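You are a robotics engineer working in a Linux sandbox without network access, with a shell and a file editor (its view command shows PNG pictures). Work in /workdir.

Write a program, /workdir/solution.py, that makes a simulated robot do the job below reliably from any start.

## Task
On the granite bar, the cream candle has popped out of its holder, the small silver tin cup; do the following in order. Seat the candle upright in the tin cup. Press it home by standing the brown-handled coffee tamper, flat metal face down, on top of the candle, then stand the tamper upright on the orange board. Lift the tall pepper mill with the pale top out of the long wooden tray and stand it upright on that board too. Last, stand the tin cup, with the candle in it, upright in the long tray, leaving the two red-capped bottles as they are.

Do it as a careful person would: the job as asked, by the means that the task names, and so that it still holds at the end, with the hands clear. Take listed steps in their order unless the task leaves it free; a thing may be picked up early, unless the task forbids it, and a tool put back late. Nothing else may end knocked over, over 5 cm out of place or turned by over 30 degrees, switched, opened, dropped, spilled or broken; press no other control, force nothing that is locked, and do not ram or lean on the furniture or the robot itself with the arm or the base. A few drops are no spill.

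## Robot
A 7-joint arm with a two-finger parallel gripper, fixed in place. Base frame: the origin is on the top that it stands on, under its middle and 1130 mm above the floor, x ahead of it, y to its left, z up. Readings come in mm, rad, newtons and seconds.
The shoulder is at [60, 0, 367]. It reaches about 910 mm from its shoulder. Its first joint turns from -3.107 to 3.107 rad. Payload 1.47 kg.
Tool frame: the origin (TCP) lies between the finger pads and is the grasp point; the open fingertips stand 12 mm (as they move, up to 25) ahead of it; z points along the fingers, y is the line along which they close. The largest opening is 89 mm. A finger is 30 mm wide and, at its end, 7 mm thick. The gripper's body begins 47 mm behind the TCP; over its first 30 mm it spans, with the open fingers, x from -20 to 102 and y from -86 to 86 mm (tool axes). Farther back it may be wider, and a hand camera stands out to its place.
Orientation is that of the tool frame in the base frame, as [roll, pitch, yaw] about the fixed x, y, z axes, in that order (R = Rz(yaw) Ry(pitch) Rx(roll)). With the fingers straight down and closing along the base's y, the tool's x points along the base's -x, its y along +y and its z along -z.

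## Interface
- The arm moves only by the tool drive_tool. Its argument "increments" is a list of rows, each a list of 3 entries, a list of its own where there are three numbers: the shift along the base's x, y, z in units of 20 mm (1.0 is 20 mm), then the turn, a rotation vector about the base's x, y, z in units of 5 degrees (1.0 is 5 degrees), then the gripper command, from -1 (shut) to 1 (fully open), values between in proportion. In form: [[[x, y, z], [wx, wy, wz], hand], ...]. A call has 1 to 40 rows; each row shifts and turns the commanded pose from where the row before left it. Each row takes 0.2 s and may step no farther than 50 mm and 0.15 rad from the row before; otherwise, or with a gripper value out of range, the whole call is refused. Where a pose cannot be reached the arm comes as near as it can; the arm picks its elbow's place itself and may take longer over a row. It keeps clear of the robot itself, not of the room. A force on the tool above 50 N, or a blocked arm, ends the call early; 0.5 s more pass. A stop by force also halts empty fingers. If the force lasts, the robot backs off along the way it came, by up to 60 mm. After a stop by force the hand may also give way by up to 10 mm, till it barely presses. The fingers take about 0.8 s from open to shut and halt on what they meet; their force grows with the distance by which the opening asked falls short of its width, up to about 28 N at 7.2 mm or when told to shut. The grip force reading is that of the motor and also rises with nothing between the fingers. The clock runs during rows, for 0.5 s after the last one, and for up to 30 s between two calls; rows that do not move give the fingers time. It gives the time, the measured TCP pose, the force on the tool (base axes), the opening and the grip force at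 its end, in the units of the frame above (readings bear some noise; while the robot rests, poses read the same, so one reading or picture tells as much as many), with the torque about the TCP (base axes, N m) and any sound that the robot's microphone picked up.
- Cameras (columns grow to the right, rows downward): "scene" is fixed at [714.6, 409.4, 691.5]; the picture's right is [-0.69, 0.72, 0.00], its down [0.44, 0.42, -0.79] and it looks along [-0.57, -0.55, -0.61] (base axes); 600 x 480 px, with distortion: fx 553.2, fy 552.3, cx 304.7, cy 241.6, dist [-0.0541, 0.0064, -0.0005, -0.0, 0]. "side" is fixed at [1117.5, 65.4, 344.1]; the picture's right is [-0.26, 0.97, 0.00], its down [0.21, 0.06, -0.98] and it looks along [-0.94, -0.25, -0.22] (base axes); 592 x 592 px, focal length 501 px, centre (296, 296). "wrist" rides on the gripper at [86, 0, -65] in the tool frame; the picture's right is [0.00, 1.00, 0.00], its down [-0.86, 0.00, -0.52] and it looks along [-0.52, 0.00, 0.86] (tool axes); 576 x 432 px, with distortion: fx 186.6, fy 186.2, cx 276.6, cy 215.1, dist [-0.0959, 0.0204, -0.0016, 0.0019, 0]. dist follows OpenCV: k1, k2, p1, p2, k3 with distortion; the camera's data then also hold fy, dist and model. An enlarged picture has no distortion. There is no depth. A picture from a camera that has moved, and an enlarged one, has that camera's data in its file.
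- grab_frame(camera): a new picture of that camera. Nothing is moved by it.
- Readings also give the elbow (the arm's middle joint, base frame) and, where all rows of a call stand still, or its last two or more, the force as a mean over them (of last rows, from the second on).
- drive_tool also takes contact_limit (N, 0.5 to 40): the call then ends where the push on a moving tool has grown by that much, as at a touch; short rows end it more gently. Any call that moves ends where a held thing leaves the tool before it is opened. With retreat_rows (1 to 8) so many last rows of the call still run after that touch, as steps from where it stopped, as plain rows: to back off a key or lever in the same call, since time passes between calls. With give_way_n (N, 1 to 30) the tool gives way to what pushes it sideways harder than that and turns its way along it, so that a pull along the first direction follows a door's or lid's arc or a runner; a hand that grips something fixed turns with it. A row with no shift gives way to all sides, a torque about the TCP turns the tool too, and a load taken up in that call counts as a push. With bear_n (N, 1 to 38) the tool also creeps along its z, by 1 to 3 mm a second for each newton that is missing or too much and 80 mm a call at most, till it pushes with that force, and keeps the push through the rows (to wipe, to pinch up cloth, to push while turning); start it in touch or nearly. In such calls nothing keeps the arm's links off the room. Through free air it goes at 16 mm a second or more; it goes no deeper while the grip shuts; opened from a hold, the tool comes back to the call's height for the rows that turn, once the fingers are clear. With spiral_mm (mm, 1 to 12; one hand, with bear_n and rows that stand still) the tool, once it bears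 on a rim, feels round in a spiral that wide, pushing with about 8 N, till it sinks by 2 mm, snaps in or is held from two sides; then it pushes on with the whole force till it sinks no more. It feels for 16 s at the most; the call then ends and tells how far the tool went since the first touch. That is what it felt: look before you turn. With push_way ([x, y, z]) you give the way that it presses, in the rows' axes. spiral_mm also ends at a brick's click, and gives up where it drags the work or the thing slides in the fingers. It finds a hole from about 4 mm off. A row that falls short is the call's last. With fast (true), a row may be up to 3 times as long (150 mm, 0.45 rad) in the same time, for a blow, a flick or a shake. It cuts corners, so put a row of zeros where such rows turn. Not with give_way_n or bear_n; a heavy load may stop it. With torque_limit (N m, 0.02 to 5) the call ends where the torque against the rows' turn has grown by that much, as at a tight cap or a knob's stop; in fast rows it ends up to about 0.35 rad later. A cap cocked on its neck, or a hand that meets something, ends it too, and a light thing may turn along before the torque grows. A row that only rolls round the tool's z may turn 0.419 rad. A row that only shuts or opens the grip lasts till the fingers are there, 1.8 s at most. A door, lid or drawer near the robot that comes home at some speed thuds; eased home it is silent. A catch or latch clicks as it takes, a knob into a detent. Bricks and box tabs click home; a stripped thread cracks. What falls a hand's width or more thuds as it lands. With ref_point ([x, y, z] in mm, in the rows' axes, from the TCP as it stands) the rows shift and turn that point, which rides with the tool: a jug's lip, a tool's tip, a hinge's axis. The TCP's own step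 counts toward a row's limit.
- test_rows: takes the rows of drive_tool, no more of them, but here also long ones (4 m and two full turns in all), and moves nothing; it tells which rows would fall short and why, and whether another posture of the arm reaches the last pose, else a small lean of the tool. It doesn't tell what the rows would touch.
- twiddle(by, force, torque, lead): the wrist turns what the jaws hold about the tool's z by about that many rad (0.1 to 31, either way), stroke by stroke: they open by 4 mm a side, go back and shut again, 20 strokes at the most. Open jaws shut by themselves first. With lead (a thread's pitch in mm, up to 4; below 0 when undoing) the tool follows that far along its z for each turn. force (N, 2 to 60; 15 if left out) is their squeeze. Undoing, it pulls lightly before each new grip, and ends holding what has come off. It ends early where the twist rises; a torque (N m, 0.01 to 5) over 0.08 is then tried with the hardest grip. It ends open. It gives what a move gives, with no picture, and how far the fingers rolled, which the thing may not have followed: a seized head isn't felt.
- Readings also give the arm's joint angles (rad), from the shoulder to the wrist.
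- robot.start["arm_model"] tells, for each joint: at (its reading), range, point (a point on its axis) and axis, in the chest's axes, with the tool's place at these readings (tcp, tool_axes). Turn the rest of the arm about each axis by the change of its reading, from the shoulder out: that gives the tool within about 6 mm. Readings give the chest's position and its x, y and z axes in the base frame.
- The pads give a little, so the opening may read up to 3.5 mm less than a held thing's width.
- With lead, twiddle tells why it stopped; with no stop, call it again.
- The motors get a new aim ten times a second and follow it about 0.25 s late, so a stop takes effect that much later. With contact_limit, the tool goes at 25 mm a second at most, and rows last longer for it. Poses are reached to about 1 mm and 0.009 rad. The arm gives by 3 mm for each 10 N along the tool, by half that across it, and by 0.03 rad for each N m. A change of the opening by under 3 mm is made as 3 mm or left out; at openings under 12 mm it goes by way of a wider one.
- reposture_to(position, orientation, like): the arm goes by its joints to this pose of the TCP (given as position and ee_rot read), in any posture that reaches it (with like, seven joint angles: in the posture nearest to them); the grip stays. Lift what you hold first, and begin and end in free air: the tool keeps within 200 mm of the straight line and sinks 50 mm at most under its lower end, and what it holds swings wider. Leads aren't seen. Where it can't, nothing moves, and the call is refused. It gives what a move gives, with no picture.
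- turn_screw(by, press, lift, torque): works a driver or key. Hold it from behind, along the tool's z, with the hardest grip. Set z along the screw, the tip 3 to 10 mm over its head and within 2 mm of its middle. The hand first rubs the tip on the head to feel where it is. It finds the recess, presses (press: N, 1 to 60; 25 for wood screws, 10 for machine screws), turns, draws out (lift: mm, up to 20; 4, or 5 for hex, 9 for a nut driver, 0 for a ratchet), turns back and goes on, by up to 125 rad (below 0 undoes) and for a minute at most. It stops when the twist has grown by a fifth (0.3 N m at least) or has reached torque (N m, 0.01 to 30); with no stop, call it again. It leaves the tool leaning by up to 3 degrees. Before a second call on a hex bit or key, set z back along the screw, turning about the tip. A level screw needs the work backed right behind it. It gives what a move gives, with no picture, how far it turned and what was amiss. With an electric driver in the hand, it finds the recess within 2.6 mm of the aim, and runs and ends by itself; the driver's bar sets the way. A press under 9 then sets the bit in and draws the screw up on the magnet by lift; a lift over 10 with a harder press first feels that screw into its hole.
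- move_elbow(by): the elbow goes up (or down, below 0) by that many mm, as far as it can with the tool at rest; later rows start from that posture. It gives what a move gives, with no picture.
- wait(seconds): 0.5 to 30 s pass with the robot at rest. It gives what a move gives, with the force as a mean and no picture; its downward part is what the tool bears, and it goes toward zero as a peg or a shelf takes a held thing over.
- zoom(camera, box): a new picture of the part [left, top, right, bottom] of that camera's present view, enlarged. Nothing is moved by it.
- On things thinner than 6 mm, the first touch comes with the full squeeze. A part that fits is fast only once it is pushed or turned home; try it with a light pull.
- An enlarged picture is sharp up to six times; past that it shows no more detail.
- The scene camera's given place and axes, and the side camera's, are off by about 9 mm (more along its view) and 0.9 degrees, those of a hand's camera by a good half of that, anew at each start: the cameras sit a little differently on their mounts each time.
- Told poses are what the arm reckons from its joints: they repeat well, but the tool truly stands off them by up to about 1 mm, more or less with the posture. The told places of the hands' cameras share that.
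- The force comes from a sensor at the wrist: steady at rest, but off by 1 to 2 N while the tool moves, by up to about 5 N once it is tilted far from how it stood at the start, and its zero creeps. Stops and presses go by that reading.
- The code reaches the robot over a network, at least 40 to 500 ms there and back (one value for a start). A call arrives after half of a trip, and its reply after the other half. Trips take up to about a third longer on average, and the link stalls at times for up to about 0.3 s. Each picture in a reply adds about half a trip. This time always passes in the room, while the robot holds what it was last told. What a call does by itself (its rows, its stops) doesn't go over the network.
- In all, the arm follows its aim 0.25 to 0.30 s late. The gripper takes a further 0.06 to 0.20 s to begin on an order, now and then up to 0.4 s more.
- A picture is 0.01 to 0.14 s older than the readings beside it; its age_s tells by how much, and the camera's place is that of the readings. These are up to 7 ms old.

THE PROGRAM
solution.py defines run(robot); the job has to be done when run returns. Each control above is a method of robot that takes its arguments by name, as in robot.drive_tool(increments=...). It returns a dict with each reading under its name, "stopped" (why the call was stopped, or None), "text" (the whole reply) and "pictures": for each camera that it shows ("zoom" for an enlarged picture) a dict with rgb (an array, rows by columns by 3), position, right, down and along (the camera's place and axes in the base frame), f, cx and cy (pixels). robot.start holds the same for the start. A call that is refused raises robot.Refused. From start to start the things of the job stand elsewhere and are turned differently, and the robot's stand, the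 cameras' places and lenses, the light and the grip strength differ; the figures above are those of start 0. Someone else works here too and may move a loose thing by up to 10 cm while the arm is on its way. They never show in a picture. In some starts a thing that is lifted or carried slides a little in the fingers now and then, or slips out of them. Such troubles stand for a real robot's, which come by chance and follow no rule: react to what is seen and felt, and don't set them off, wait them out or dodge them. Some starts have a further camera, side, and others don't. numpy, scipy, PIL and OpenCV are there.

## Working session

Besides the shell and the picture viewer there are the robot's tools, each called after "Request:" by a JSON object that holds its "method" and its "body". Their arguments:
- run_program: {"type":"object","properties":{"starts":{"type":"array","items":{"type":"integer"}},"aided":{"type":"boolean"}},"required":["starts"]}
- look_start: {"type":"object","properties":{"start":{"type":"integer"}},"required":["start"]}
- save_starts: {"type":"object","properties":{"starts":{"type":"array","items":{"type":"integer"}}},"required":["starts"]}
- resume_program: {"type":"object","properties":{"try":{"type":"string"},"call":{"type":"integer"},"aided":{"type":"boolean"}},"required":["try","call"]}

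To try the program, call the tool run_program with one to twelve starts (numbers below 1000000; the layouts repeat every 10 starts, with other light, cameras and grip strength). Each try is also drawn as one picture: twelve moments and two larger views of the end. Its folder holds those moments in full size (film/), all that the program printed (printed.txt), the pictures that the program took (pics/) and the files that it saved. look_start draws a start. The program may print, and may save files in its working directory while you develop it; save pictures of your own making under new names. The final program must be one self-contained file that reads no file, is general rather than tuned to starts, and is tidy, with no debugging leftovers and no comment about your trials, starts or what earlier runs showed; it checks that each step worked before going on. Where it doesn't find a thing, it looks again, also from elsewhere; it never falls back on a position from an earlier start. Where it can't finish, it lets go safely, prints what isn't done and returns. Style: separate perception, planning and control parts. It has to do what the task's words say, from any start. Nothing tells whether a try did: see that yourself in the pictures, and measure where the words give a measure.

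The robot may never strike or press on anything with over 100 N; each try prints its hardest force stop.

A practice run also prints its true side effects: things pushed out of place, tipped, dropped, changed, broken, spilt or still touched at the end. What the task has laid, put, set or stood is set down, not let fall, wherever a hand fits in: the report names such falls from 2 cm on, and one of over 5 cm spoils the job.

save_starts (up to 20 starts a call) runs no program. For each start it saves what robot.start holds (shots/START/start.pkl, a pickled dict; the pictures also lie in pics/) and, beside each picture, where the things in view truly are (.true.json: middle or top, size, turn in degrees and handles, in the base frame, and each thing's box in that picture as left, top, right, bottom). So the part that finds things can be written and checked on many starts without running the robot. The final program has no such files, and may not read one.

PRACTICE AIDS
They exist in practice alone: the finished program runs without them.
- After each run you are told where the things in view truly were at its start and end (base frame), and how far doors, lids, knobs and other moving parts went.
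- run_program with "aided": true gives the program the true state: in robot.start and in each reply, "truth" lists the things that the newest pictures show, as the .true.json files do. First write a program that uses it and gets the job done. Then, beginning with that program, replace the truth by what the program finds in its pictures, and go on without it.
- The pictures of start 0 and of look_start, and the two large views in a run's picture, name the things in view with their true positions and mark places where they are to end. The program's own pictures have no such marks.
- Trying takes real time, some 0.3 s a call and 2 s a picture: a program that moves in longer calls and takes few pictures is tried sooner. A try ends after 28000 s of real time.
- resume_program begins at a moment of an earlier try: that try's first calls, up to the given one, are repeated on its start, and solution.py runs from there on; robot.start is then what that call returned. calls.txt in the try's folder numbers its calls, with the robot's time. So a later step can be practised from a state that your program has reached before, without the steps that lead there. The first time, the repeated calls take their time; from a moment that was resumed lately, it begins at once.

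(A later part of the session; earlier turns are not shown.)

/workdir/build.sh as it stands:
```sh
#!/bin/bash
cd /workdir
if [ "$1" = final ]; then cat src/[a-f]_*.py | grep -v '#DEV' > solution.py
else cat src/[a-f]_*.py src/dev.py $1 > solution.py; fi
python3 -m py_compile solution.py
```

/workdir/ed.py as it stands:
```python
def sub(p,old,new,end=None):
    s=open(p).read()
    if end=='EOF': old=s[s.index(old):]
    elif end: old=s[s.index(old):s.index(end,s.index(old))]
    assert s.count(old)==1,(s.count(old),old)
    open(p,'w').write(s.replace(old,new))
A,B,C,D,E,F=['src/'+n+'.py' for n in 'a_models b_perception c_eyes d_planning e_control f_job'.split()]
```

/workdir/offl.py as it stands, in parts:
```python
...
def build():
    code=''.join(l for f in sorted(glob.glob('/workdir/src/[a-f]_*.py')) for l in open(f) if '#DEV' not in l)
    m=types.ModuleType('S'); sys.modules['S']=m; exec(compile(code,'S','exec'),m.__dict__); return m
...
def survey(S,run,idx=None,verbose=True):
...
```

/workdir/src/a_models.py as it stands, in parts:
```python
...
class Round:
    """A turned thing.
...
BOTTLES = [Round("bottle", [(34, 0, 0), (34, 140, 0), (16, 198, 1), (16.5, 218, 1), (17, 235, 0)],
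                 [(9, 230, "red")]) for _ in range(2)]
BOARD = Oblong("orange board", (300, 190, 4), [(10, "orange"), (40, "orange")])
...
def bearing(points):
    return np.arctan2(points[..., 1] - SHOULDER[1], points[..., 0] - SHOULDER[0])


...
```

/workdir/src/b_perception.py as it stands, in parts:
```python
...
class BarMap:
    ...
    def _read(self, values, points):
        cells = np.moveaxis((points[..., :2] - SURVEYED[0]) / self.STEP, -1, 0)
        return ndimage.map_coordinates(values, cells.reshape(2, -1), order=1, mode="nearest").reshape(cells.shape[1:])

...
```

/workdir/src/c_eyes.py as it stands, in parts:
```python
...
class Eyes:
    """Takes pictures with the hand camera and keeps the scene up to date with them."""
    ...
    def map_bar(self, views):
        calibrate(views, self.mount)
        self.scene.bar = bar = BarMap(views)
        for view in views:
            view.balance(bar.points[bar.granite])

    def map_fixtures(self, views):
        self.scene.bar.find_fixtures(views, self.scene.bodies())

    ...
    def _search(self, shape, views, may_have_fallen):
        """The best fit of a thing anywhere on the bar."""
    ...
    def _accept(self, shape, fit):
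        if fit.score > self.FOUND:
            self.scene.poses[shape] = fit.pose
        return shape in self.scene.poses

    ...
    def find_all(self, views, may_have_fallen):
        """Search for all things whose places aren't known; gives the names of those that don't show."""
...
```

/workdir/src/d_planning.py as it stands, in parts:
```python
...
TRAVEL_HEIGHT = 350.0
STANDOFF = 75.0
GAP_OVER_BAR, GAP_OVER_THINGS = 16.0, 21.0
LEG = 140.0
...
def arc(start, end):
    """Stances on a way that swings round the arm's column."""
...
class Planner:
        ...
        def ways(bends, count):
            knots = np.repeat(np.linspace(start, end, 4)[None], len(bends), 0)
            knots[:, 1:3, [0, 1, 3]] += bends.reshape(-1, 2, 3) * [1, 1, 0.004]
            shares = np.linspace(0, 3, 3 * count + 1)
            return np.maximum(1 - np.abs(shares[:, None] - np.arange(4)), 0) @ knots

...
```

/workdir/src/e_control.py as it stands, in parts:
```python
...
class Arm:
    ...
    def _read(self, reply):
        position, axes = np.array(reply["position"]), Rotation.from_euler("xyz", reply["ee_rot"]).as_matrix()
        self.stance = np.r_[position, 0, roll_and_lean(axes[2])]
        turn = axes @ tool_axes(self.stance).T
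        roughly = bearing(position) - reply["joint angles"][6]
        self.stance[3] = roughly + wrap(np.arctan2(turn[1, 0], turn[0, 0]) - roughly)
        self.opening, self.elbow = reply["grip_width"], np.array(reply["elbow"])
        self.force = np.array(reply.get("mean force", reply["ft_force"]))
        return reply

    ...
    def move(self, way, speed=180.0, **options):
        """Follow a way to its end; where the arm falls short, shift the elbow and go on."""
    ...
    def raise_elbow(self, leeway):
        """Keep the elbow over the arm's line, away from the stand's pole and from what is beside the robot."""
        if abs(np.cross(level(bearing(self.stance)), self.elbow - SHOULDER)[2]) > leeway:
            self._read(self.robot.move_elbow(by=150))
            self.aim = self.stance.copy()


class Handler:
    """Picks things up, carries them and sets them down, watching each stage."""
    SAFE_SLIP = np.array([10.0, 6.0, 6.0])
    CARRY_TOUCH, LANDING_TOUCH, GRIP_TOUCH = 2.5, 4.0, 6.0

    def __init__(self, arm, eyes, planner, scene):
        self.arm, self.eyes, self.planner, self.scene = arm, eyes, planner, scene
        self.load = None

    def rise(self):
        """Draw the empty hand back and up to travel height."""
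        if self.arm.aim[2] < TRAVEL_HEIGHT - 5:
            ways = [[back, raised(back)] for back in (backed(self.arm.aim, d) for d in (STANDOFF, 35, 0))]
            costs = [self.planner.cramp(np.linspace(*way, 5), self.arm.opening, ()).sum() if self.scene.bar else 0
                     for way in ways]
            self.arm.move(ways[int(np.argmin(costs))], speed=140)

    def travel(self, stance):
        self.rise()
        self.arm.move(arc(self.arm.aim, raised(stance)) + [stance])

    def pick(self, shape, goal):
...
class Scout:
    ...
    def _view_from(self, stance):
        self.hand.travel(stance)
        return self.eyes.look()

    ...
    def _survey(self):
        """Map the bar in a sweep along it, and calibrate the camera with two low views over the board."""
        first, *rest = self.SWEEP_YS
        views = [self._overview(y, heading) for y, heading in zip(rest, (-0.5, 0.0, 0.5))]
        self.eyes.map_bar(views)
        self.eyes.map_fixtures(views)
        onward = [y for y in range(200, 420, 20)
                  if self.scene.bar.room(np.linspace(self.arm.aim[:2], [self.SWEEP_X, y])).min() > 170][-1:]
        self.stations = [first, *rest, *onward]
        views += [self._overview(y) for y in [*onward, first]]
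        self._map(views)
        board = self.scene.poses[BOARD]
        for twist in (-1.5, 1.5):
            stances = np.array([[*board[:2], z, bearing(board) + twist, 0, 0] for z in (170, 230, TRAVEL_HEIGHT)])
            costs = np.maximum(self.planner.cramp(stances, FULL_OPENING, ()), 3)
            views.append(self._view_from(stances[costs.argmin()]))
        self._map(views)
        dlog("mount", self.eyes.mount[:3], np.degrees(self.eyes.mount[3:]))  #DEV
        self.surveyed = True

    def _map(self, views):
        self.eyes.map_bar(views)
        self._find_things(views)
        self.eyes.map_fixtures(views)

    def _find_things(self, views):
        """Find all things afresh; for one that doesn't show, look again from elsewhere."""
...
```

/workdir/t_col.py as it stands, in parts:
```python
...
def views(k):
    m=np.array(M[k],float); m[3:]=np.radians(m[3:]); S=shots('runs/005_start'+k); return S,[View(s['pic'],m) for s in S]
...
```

```bash
cd /workdir && python3 - <<'EOF'
from ed import *
sub(E,'''        board = self.scene.poses[BOARD]
        for twist in (-1.5, 1.5):''','''        board, low_views = self.scene.poses[BOARD], []
        for twist in (-1.5, 1.5):''')
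sub(E,'''            views.append(self._view_from(stances[costs.argmin()]))
        self._map(views)
''','''            low_views.append(self._view_from(stances[costs.argmin()]))
        self._map(views, low_views)
''')
sub(E,'''    def _map(self, views):
        self.eyes.map_bar(views)
        self._find_things(views)
        self.eyes.map_fixtures(views)
''','''    def _map(self, views, low_views=()):
        self.eyes.map_bar([*views, *low_views])
        self._find_things(views)
        self.eyes.map_fixtures([*views, *low_views])
''')
sub(E,'''        position, axes = np.array(reply["position"]), Rotation.from_euler("xyz", reply["ee_rot"]).as_matrix()
''','''        self.joints, self.orientation = np.array(reply["joint angles"]), list(reply["ee_rot"])
        position, axes = np.array(reply["position"]), Rotation.from_euler("xyz", self.orientation).as_matrix()
''')
sub(E,'''bearing(position) - reply["joint angles"][6]''','''bearing(position) - self.joints[6]''')
sub(E,'''            self._read(self.robot.move_elbow(by=150))
            self.aim = self.stance.copy()
''','''            self._read(self.robot.move_elbow(by=150))
            self.aim = self.stance.copy()

    def wound_up(self):
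        """Whether the first and third joint have turned far against each other, toward their ends."""
        return abs(self.joints[0] - bearing(self.stance)) > 1.9

    def unwind(self):
        """Turn those two joints back. With the upper arm upright they share an axis, so the hand stays put."""
        like = np.r_[bearing(self.stance), 0, 0, self.joints[3:]]
        self._read(self.robot.reposture_to(position=self.stance[:3].tolist(), orientation=self.orientation,
                                           like=like.tolist()))
        self.aim = self.stance.copy()
''')
sub(E,'''        """Draw the empty hand back and up to travel height."""
''','''        """Draw the empty hand back and up to travel height, and put the arm in a handy posture."""
''')
sub(E,'''            self.arm.move(ways[int(np.argmin(costs))], speed=140)
''','''            self.arm.move(ways[int(np.argmin(costs))], speed=140)
        if self.arm.wound_up():
            with contextlib.suppress(Setback):
                self.arm.move(arc(self.arm.aim, UPPER_ARM_UPRIGHT))
                self.arm.unwind()
''')
sub(D,'''STANDOFF = 75.0
''','''UPPER_ARM_UPRIGHT = np.array([460.0, -220.0, TRAVEL_HEIGHT, -0.5, 0.0, 0.0])
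STANDOFF = 75.0
''')
EOF
cat > tmp/q4.py <<'EOF'
import sys,time,os,pickle; sys.path.insert(0,'/workdir')
from offl import *
cv2.setNumThreads(1)
S=build()
# radius at which joint 2 is zero with the tool straight down at travel height
wz=350+247-367; L=np.hypot(342.5,77.5); print('radius',52.5+np.sqrt(L*L-(wz-293)**2)+76, np.hypot(400,220))
def one(run):
    eyes,vs,out,miss=survey(S,run); eyes.scene.poses.clear(); eyes.find_all(vs[:-2],False)
    third=S.Round("bottle", [(34, 0, 0), (34, 140, 0), (16, 198, 1), (16.5, 218, 1), (17, 235, 0)],[(9, 230, "red")])
    for sh in (S.MILL,S.TAMPER,S.CUP,S.CANDLE): eyes.scene.poses.pop(sh)
    eyes._search(third,vs[:-2],False)
    return run,out[-1]
if __name__=='__main__':
    from multiprocessing import Pool
    with Pool(2) as p:
        for r in p.imap(one,['runs/011_start%d'%k for k in (2,5,6,8)]+['runs/012_start29','runs/014_start31']): print(r,flush=True)
EOF
python3 tmp/q4.py
```

```text
radius 473.96128581940985 456.50848842053307
('runs/011_start2', (4, 'bottle', np.float64(0.06), array([   9., -755.,  118.])))
('runs/011_start5', (5, 'bottle', np.float64(0.09), array([ -8., 467., 118.])))
('runs/011_start6', (4, 'bottle', np.float64(0.08), array([ 274., -446.,  130.])))
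('runs/011_start8', (5, 'bottle', np.float64(0.09), array([-39., 185., 118.])))
('runs/012_start29', (5, 'bottle', np.float64(0.1), array([ 281., -305.,  130.])))
('runs/014_start31', (4, 'bottle', np.float64(0.08), array([ 282., -445.,  130.])))
```

```bash
cd /workdir && python3 - <<'EOF'
from ed import *
sub(D,'[460.0, -220.0, TRAVEL_HEIGHT','[476.0, -227.0, TRAVEL_HEIGHT')
sub(C,'''        if fit.score > self.FOUND:
''','''        if fit.score > (self.STILL_THERE if shape in BOTTLES else self.FOUND):  # nothing else has a red cap
''')
EOF
cat > src/t_again.py <<'EOF'
_fa = Eyes.find_all
def _find_all(s, views, may_have_fallen):
    if not hasattr(s, 'first'): s.first = len(views)
    if not getattr(s, 'tested', False):
        if len(views) < s.first * 3: return ['test']
        s.tested = True
    return _fa(s, views, may_have_fallen)
Eyes.find_all = _find_all
EOF
./build.sh src/t_again.py; cat lg.sh
```

```text
#!/bin/bash
# brief view of a run's logs
for d in "$@"; do echo "== $d"; grep -E "^===|Traceback|Error|^cpu|left the tool|heard" $d/log.txt | cut -c1-${W:-150}; done
```

Request:
{"method": "run_program", "body": {"starts": [22,24,31,25], "aided": true}}

```text
start 22: the program ran to its end; ended at 486 s after 248 calls; force stops 0; side effects: none; picture: runs/016_start22/film.png
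truly, at the start (base frame, mm): candle middle [442.0, -283.0, 35.0], turned -21.0 degrees; tin cup middle [108.0, -209.0, 25.0], turned 178.0 degrees; tamper middle [377.0, 188.0, 43.0], turned -125.0 degrees; orange board middle [340.0, -10.0, 2.0], turned 90.0 degrees; pepper pot middle [271.0, -400.0, 136.0], turned 90.0 degrees; wooden tray middle [270.0, -480.0, 31.0], turned 90.0 degrees; vinegar bottle middle [271.0, -495.0, 130.0], turned -105.0 degrees; vinegar bottle middle [271.0, -575.0, 130.0], turned -143.0 degrees; straw mat middle [301.0, -468.0, 2.0], its own corners [[403.0, -703.0, 2.0], [401.0, -246.0, 2.0], [204.0, -237.0, 2.0], [206.0, -694.0, 2.0]], 100% lying open
truly, at the end (base frame, mm): candle middle [271.0, -395.0, 52.0], turned 53.0 degrees; tin cup middle [271.0, -395.0, 38.0], turned -107.0 degrees; tamper middle [430.0, 24.0, 47.0], turned -126.0 degrees; orange board middle [340.0, -10.0, 2.0], turned 90.0 degrees; pepper pot middle [315.0, -12.0, 128.0], turned 90.0 degrees; wooden tray middle [270.0, -482.0, 31.0], turned 90.0 degrees; microwave power dial middle [398.0, 321.0, 212.0], turned to 180.0 degrees (shut 0.0, open 180.0); microwave timer dial middle [398.0, 321.0, 106.0], turned to -0.0 degrees (shut 0.0, open 300.0); microwave door middle [159.0, 348.0, 154.0], turned to 0.0 degrees (shut 0.0, open 100.0); tea box middle [365.0, 500.0, 375.0], turned 10.0 degrees; rice packet middle [173.0, 490.0, 384.0], turned 0.0 degrees; dark plate middle [125.0, 490.0, 303.0], turned 90.0 degrees; salt packet middle [90.0, 490.0, 384.0], turned 0.0 degrees
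truly, parts that move: microwave power dial turns from 0 (shut) to 180 (open) degrees: 180 at the start, 180 to 180 on the way, 180 at the end; microwave timer dial turns from 0 (shut) to 300 (open) degrees: -0 at the start, -0 to -0 on the way, -0 at the end; microwave door turns from 0 (shut) to 100 (open) degrees: 0 at the start, 0 to 0 on the way, 0 at the end; bottle cooler left lid slides from 0 (shut) to 470 (open) mm: 460 at the start, 460 to 460 on the way, 460 at the end; bottle cooler right lid slides from 0 (shut) to 470 (open) mm: 0 at the start, 0 to 0 on the way, 0 at the end; microwave turntable turns from 0 (shut) to 90 (open) degrees: 0 at the start, 0 to 0 on the way, 0 at the end
The job is done.

start 24: the program ran to its end; ended at 452 s after 207 calls; force stops 0; side effects: none; picture: runs/016_start24/film.png
truly, at the start (base frame, mm): candle middle [462.0, -231.0, 35.0], turned -142.0 degrees; tin cup middle [123.0, -215.0, 25.0], turned -8.0 degrees; tamper middle [439.0, 240.0, 43.0], turned 75.0 degrees; orange board middle [310.0, 10.0, 2.0], turned -61.0 degrees; pepper pot middle [271.0, -400.0, 136.0], turned 90.0 degrees; wooden tray middle [270.0, -480.0, 31.0], turned 90.0 degrees; vinegar bottle middle [271.0, -495.0, 130.0], turned -105.0 degrees; vinegar bottle middle [271.0, -575.0, 130.0], turned -143.0 degrees; straw mat middle [301.0, -468.0, 2.0], its own corners [[403.0, -703.0, 2.0], [401.0, -246.0, 2.0], [204.0, -237.0, 2.0], [206.0, -694.0, 2.0]], 100% lying open; napkin dispenser middle [290.0, -825.0, 75.0], turned 0.0 degrees
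truly, at the end (base frame, mm): candle middle [270.0, -394.0, 51.0], turned -83.0 degrees; tin cup middle [270.0, -394.0, 38.0], turned 52.0 degrees; tamper middle [374.0, 85.0, 47.0], turned 74.0 degrees; orange board middle [310.0, 10.0, 2.0], turned -61.0 degrees; pepper pot middle [273.0, -11.0, 128.0], turned 90.0 degrees; wooden tray middle [270.0, -481.0, 31.0], turned 90.0 degrees; microwave power dial middle [399.0, 320.0, 212.0], turned to 180.0 degrees (shut 0.0, open 180.0); microwave timer dial middle [399.0, 320.0, 106.0], turned to -0.0 degrees (shut 0.0, open 300.0); microwave door middle [159.0, 348.0, 154.0], turned to 0.0 degrees (shut 0.0, open 100.0); tea box middle [365.0, 500.0, 375.0], turned 10.0 degrees; rice packet middle [173.0, 490.0, 384.0], turned 0.0 degrees; dark plate middle [125.0, 490.0, 303.0], turned 90.0 degrees; salt packet middle [90.0, 490.0, 384.0], turned 0.0 degrees
truly, parts that move: microwave power dial turns from 0 (shut) to 180 (open) degrees: 180 at the start, 180 to 180 on the way, 180 at the end; microwave timer dial turns from 0 (shut) to 300 (open) degrees: -0 at the start, -0 to -0 on the way, -0 at the end; microwave door turns from 0 (shut) to 100 (open) degrees: 0 at the start, 0 to 0 on the way, 0 at the end; bottle cooler right lid slides from 0 (shut) to 470 (open) mm: 0 at the start, 0 to 0 on the way, 0 at the end; bottle cooler left lid slides from 0 (shut) to 470 (open) mm: 460 at the start, 460 to 460 on the way, 460 at the end
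The job is done.

start 31: the program ran to its end; ended at 522 s after 225 calls; force stops 0; side effects: none; picture: runs/016_start31/film.png
truly, at the start (base frame, mm): candle middle [466.0, -248.0, 35.0], turned 126.0 degrees; tin cup middle [118.0, -263.0, 25.0], turned 137.0 degrees; tamper middle [418.0, 211.0, 43.0], turned 102.0 degrees; orange board middle [294.0, 11.0, 2.0], turned -71.0 degrees; pepper pot middle [271.0, -400.0, 136.0], turned 90.0 degrees; wooden tray middle [270.0, -480.0, 31.0], turned 90.0 degrees; microwave power dial middle [398.0, 321.0, 212.0], turned to 180.0 degrees (shut 0.0, open 180.0); microwave timer dial middle [398.0, 321.0, 106.0], turned to -0.0 degrees (shut 0.0, open 300.0)
truly, at the end (base frame, mm): candle middle [272.0, -395.0, 52.0], turned -174.0 degrees; tin cup middle [271.0, -395.0, 38.0], turned -163.0 degrees; tamper middle [369.0, 78.0, 47.0], turned 101.0 degrees; orange board middle [294.0, 11.0, 2.0], turned -71.0 degrees; pepper pot middle [264.0, 2.0, 128.0], turned 104.0 degrees; wooden tray middle [270.0, -481.0, 31.0], turned 90.0 degrees; microwave power dial middle [398.0, 321.0, 212.0], turned to 180.0 degrees (shut 0.0, open 180.0); microwave timer dial middle [398.0, 321.0, 106.0], turned to -0.0 degrees (shut 0.0, open 300.0); microwave door middle [159.0, 348.0, 154.0], turned to 0.0 degrees (shut 0.0, open 100.0); tea box middle [365.0, 500.0, 375.0], turned 10.0 degrees; rice packet middle [173.0, 490.0, 384.0], turned 0.0 degrees; dark plate middle [125.0, 490.0, 303.0], turned 90.0 degrees; salt packet middle [90.0, 490.0, 384.0], turned 0.0 degrees
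truly, parts that move: microwave power dial turns from 0 (shut) to 180 (open) degrees: 180 at the start, 180 to 180 on the way, 180 at the end; microwave timer dial turns from 0 (shut) to 300 (open) degrees: -0 at the start, -0 to -0 on the way, -0 at the end; microwave door turns from 0 (shut) to 100 (open) degrees: 0 at the start, 0 to 0 on the way, 0 at the end; bottle cooler left lid slides from 0 (shut) to 470 (open) mm: 460 at the start, 460 to 460 on the way, 460 at the end; bottle cooler right lid slides from 0 (shut) to 470 (open) mm: 0 at the start, 0 to 0 on the way, 0 at the end; microwave turntable turns from 0 (shut) to 90 (open) degrees: 0 at the start, 0 to 0 on the way, 0 at the end
The job is done.

start 25: the program ran to its end; ended at 1039 s after 366 calls; force stops 1, the hardest at 76 N; side effects: none; picture: runs/016_start25/film.png
truly, at the start (base frame, mm): candle middle [455.0, -35.0, 35.0], turned 132.0 degrees; tin cup middle [347.0, -58.0, 25.0], turned 41.0 degrees; tamper middle [380.0, 380.0, 43.0], turned -55.0 degrees; orange board middle [282.0, 175.0, 2.0], turned 83.0 degrees; pepper pot middle [271.0, -300.0, 136.0], turned 90.0 degrees; wooden tray middle [270.0, -380.0, 31.0], turned 90.0 degrees; microwave power dial middle [398.0, 421.0, 212.0], turned to 180.0 degrees (shut 0.0, open 180.0); microwave timer dial middle [398.0, 421.0, 106.0], turned to -0.0 degrees (shut 0.0, open 300.0); microwave door middle [159.0, 448.0, 154.0], turned to 0.0 degrees (shut 0.0, open 100.0); dark plate middle [125.0, 590.0, 303.0], turned 90.0 degrees
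truly, at the end (base frame, mm): candle middle [348.0, -58.0, 52.0], turned 137.0 degrees; tin cup middle [348.0, -58.0, 25.0], turned 41.0 degrees; tamper middle [380.0, 380.0, 43.0], turned -55.0 degrees; orange board middle [282.0, 175.0, 2.0], turned 83.0 degrees; pepper pot middle [271.0, -300.0, 136.0], turned 90.0 degrees; wooden tray middle [270.0, -380.0, 31.0], turned 90.0 degrees; microwave power dial middle [398.0, 421.0, 212.0], turned to 180.0 degrees (shut 0.0, open 180.0); microwave timer dial middle [398.0, 421.0, 106.0], turned to -0.0 degrees (shut 0.0, open 300.0); microwave door middle [159.0, 448.0, 154.0], turned to 0.0 degrees (shut 0.0, open 100.0); dark plate middle [125.0, 590.0, 303.0], turned 90.0 degrees
truly, parts that move: microwave power dial turns from 0 (shut) to 180 (open) degrees: 180 at the start, 180 to 180 on the way, 180 at the end; microwave timer dial turns from 0 (shut) to 300 (open) degrees: -0 at the start, -0 to -0 on the way, -0 at the end; microwave door turns from 0 (shut) to 100 (open) degrees: 0 at the start, 0 to 0 on the way, 0 at the end; bottle cooler right lid slides from 0 (shut) to 470 (open) mm: 0 at the start, 0 to 0 on the way, 0 at the end; bottle cooler left lid slides from 0 (shut) to 470 (open) mm: 460 at the start, 460 to 460 on the way, 460 at the end; microwave turntable turns from 0 (shut) to 90 (open) degrees: 0 at the start, 0 to 0 on the way, 0 at the end
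Setback: the hand met something
Setback: the tamper is not where it was
Setback: the tamper is not where it was
Setback: the tamper is not where it was
Setback: the tamper is not where it was
Setback: the tamper is not where it was
Setback: the tamper is not where it was
Setback: the tamper is not where it was
Setback: the tamper is not where it was
Setback: the tamper is not where it was
Setback: the tamper is not where it was
Setback: the tamper is not where it was
Setback: the tamper is not where it was
Setback: the tamper is not where it was
Setback: the tamper is not where it was
Not done: press the candle home with the tamper; stand the tamper on the board; stand the pepper mill on the board; stand the cup with the candle in the tray
```

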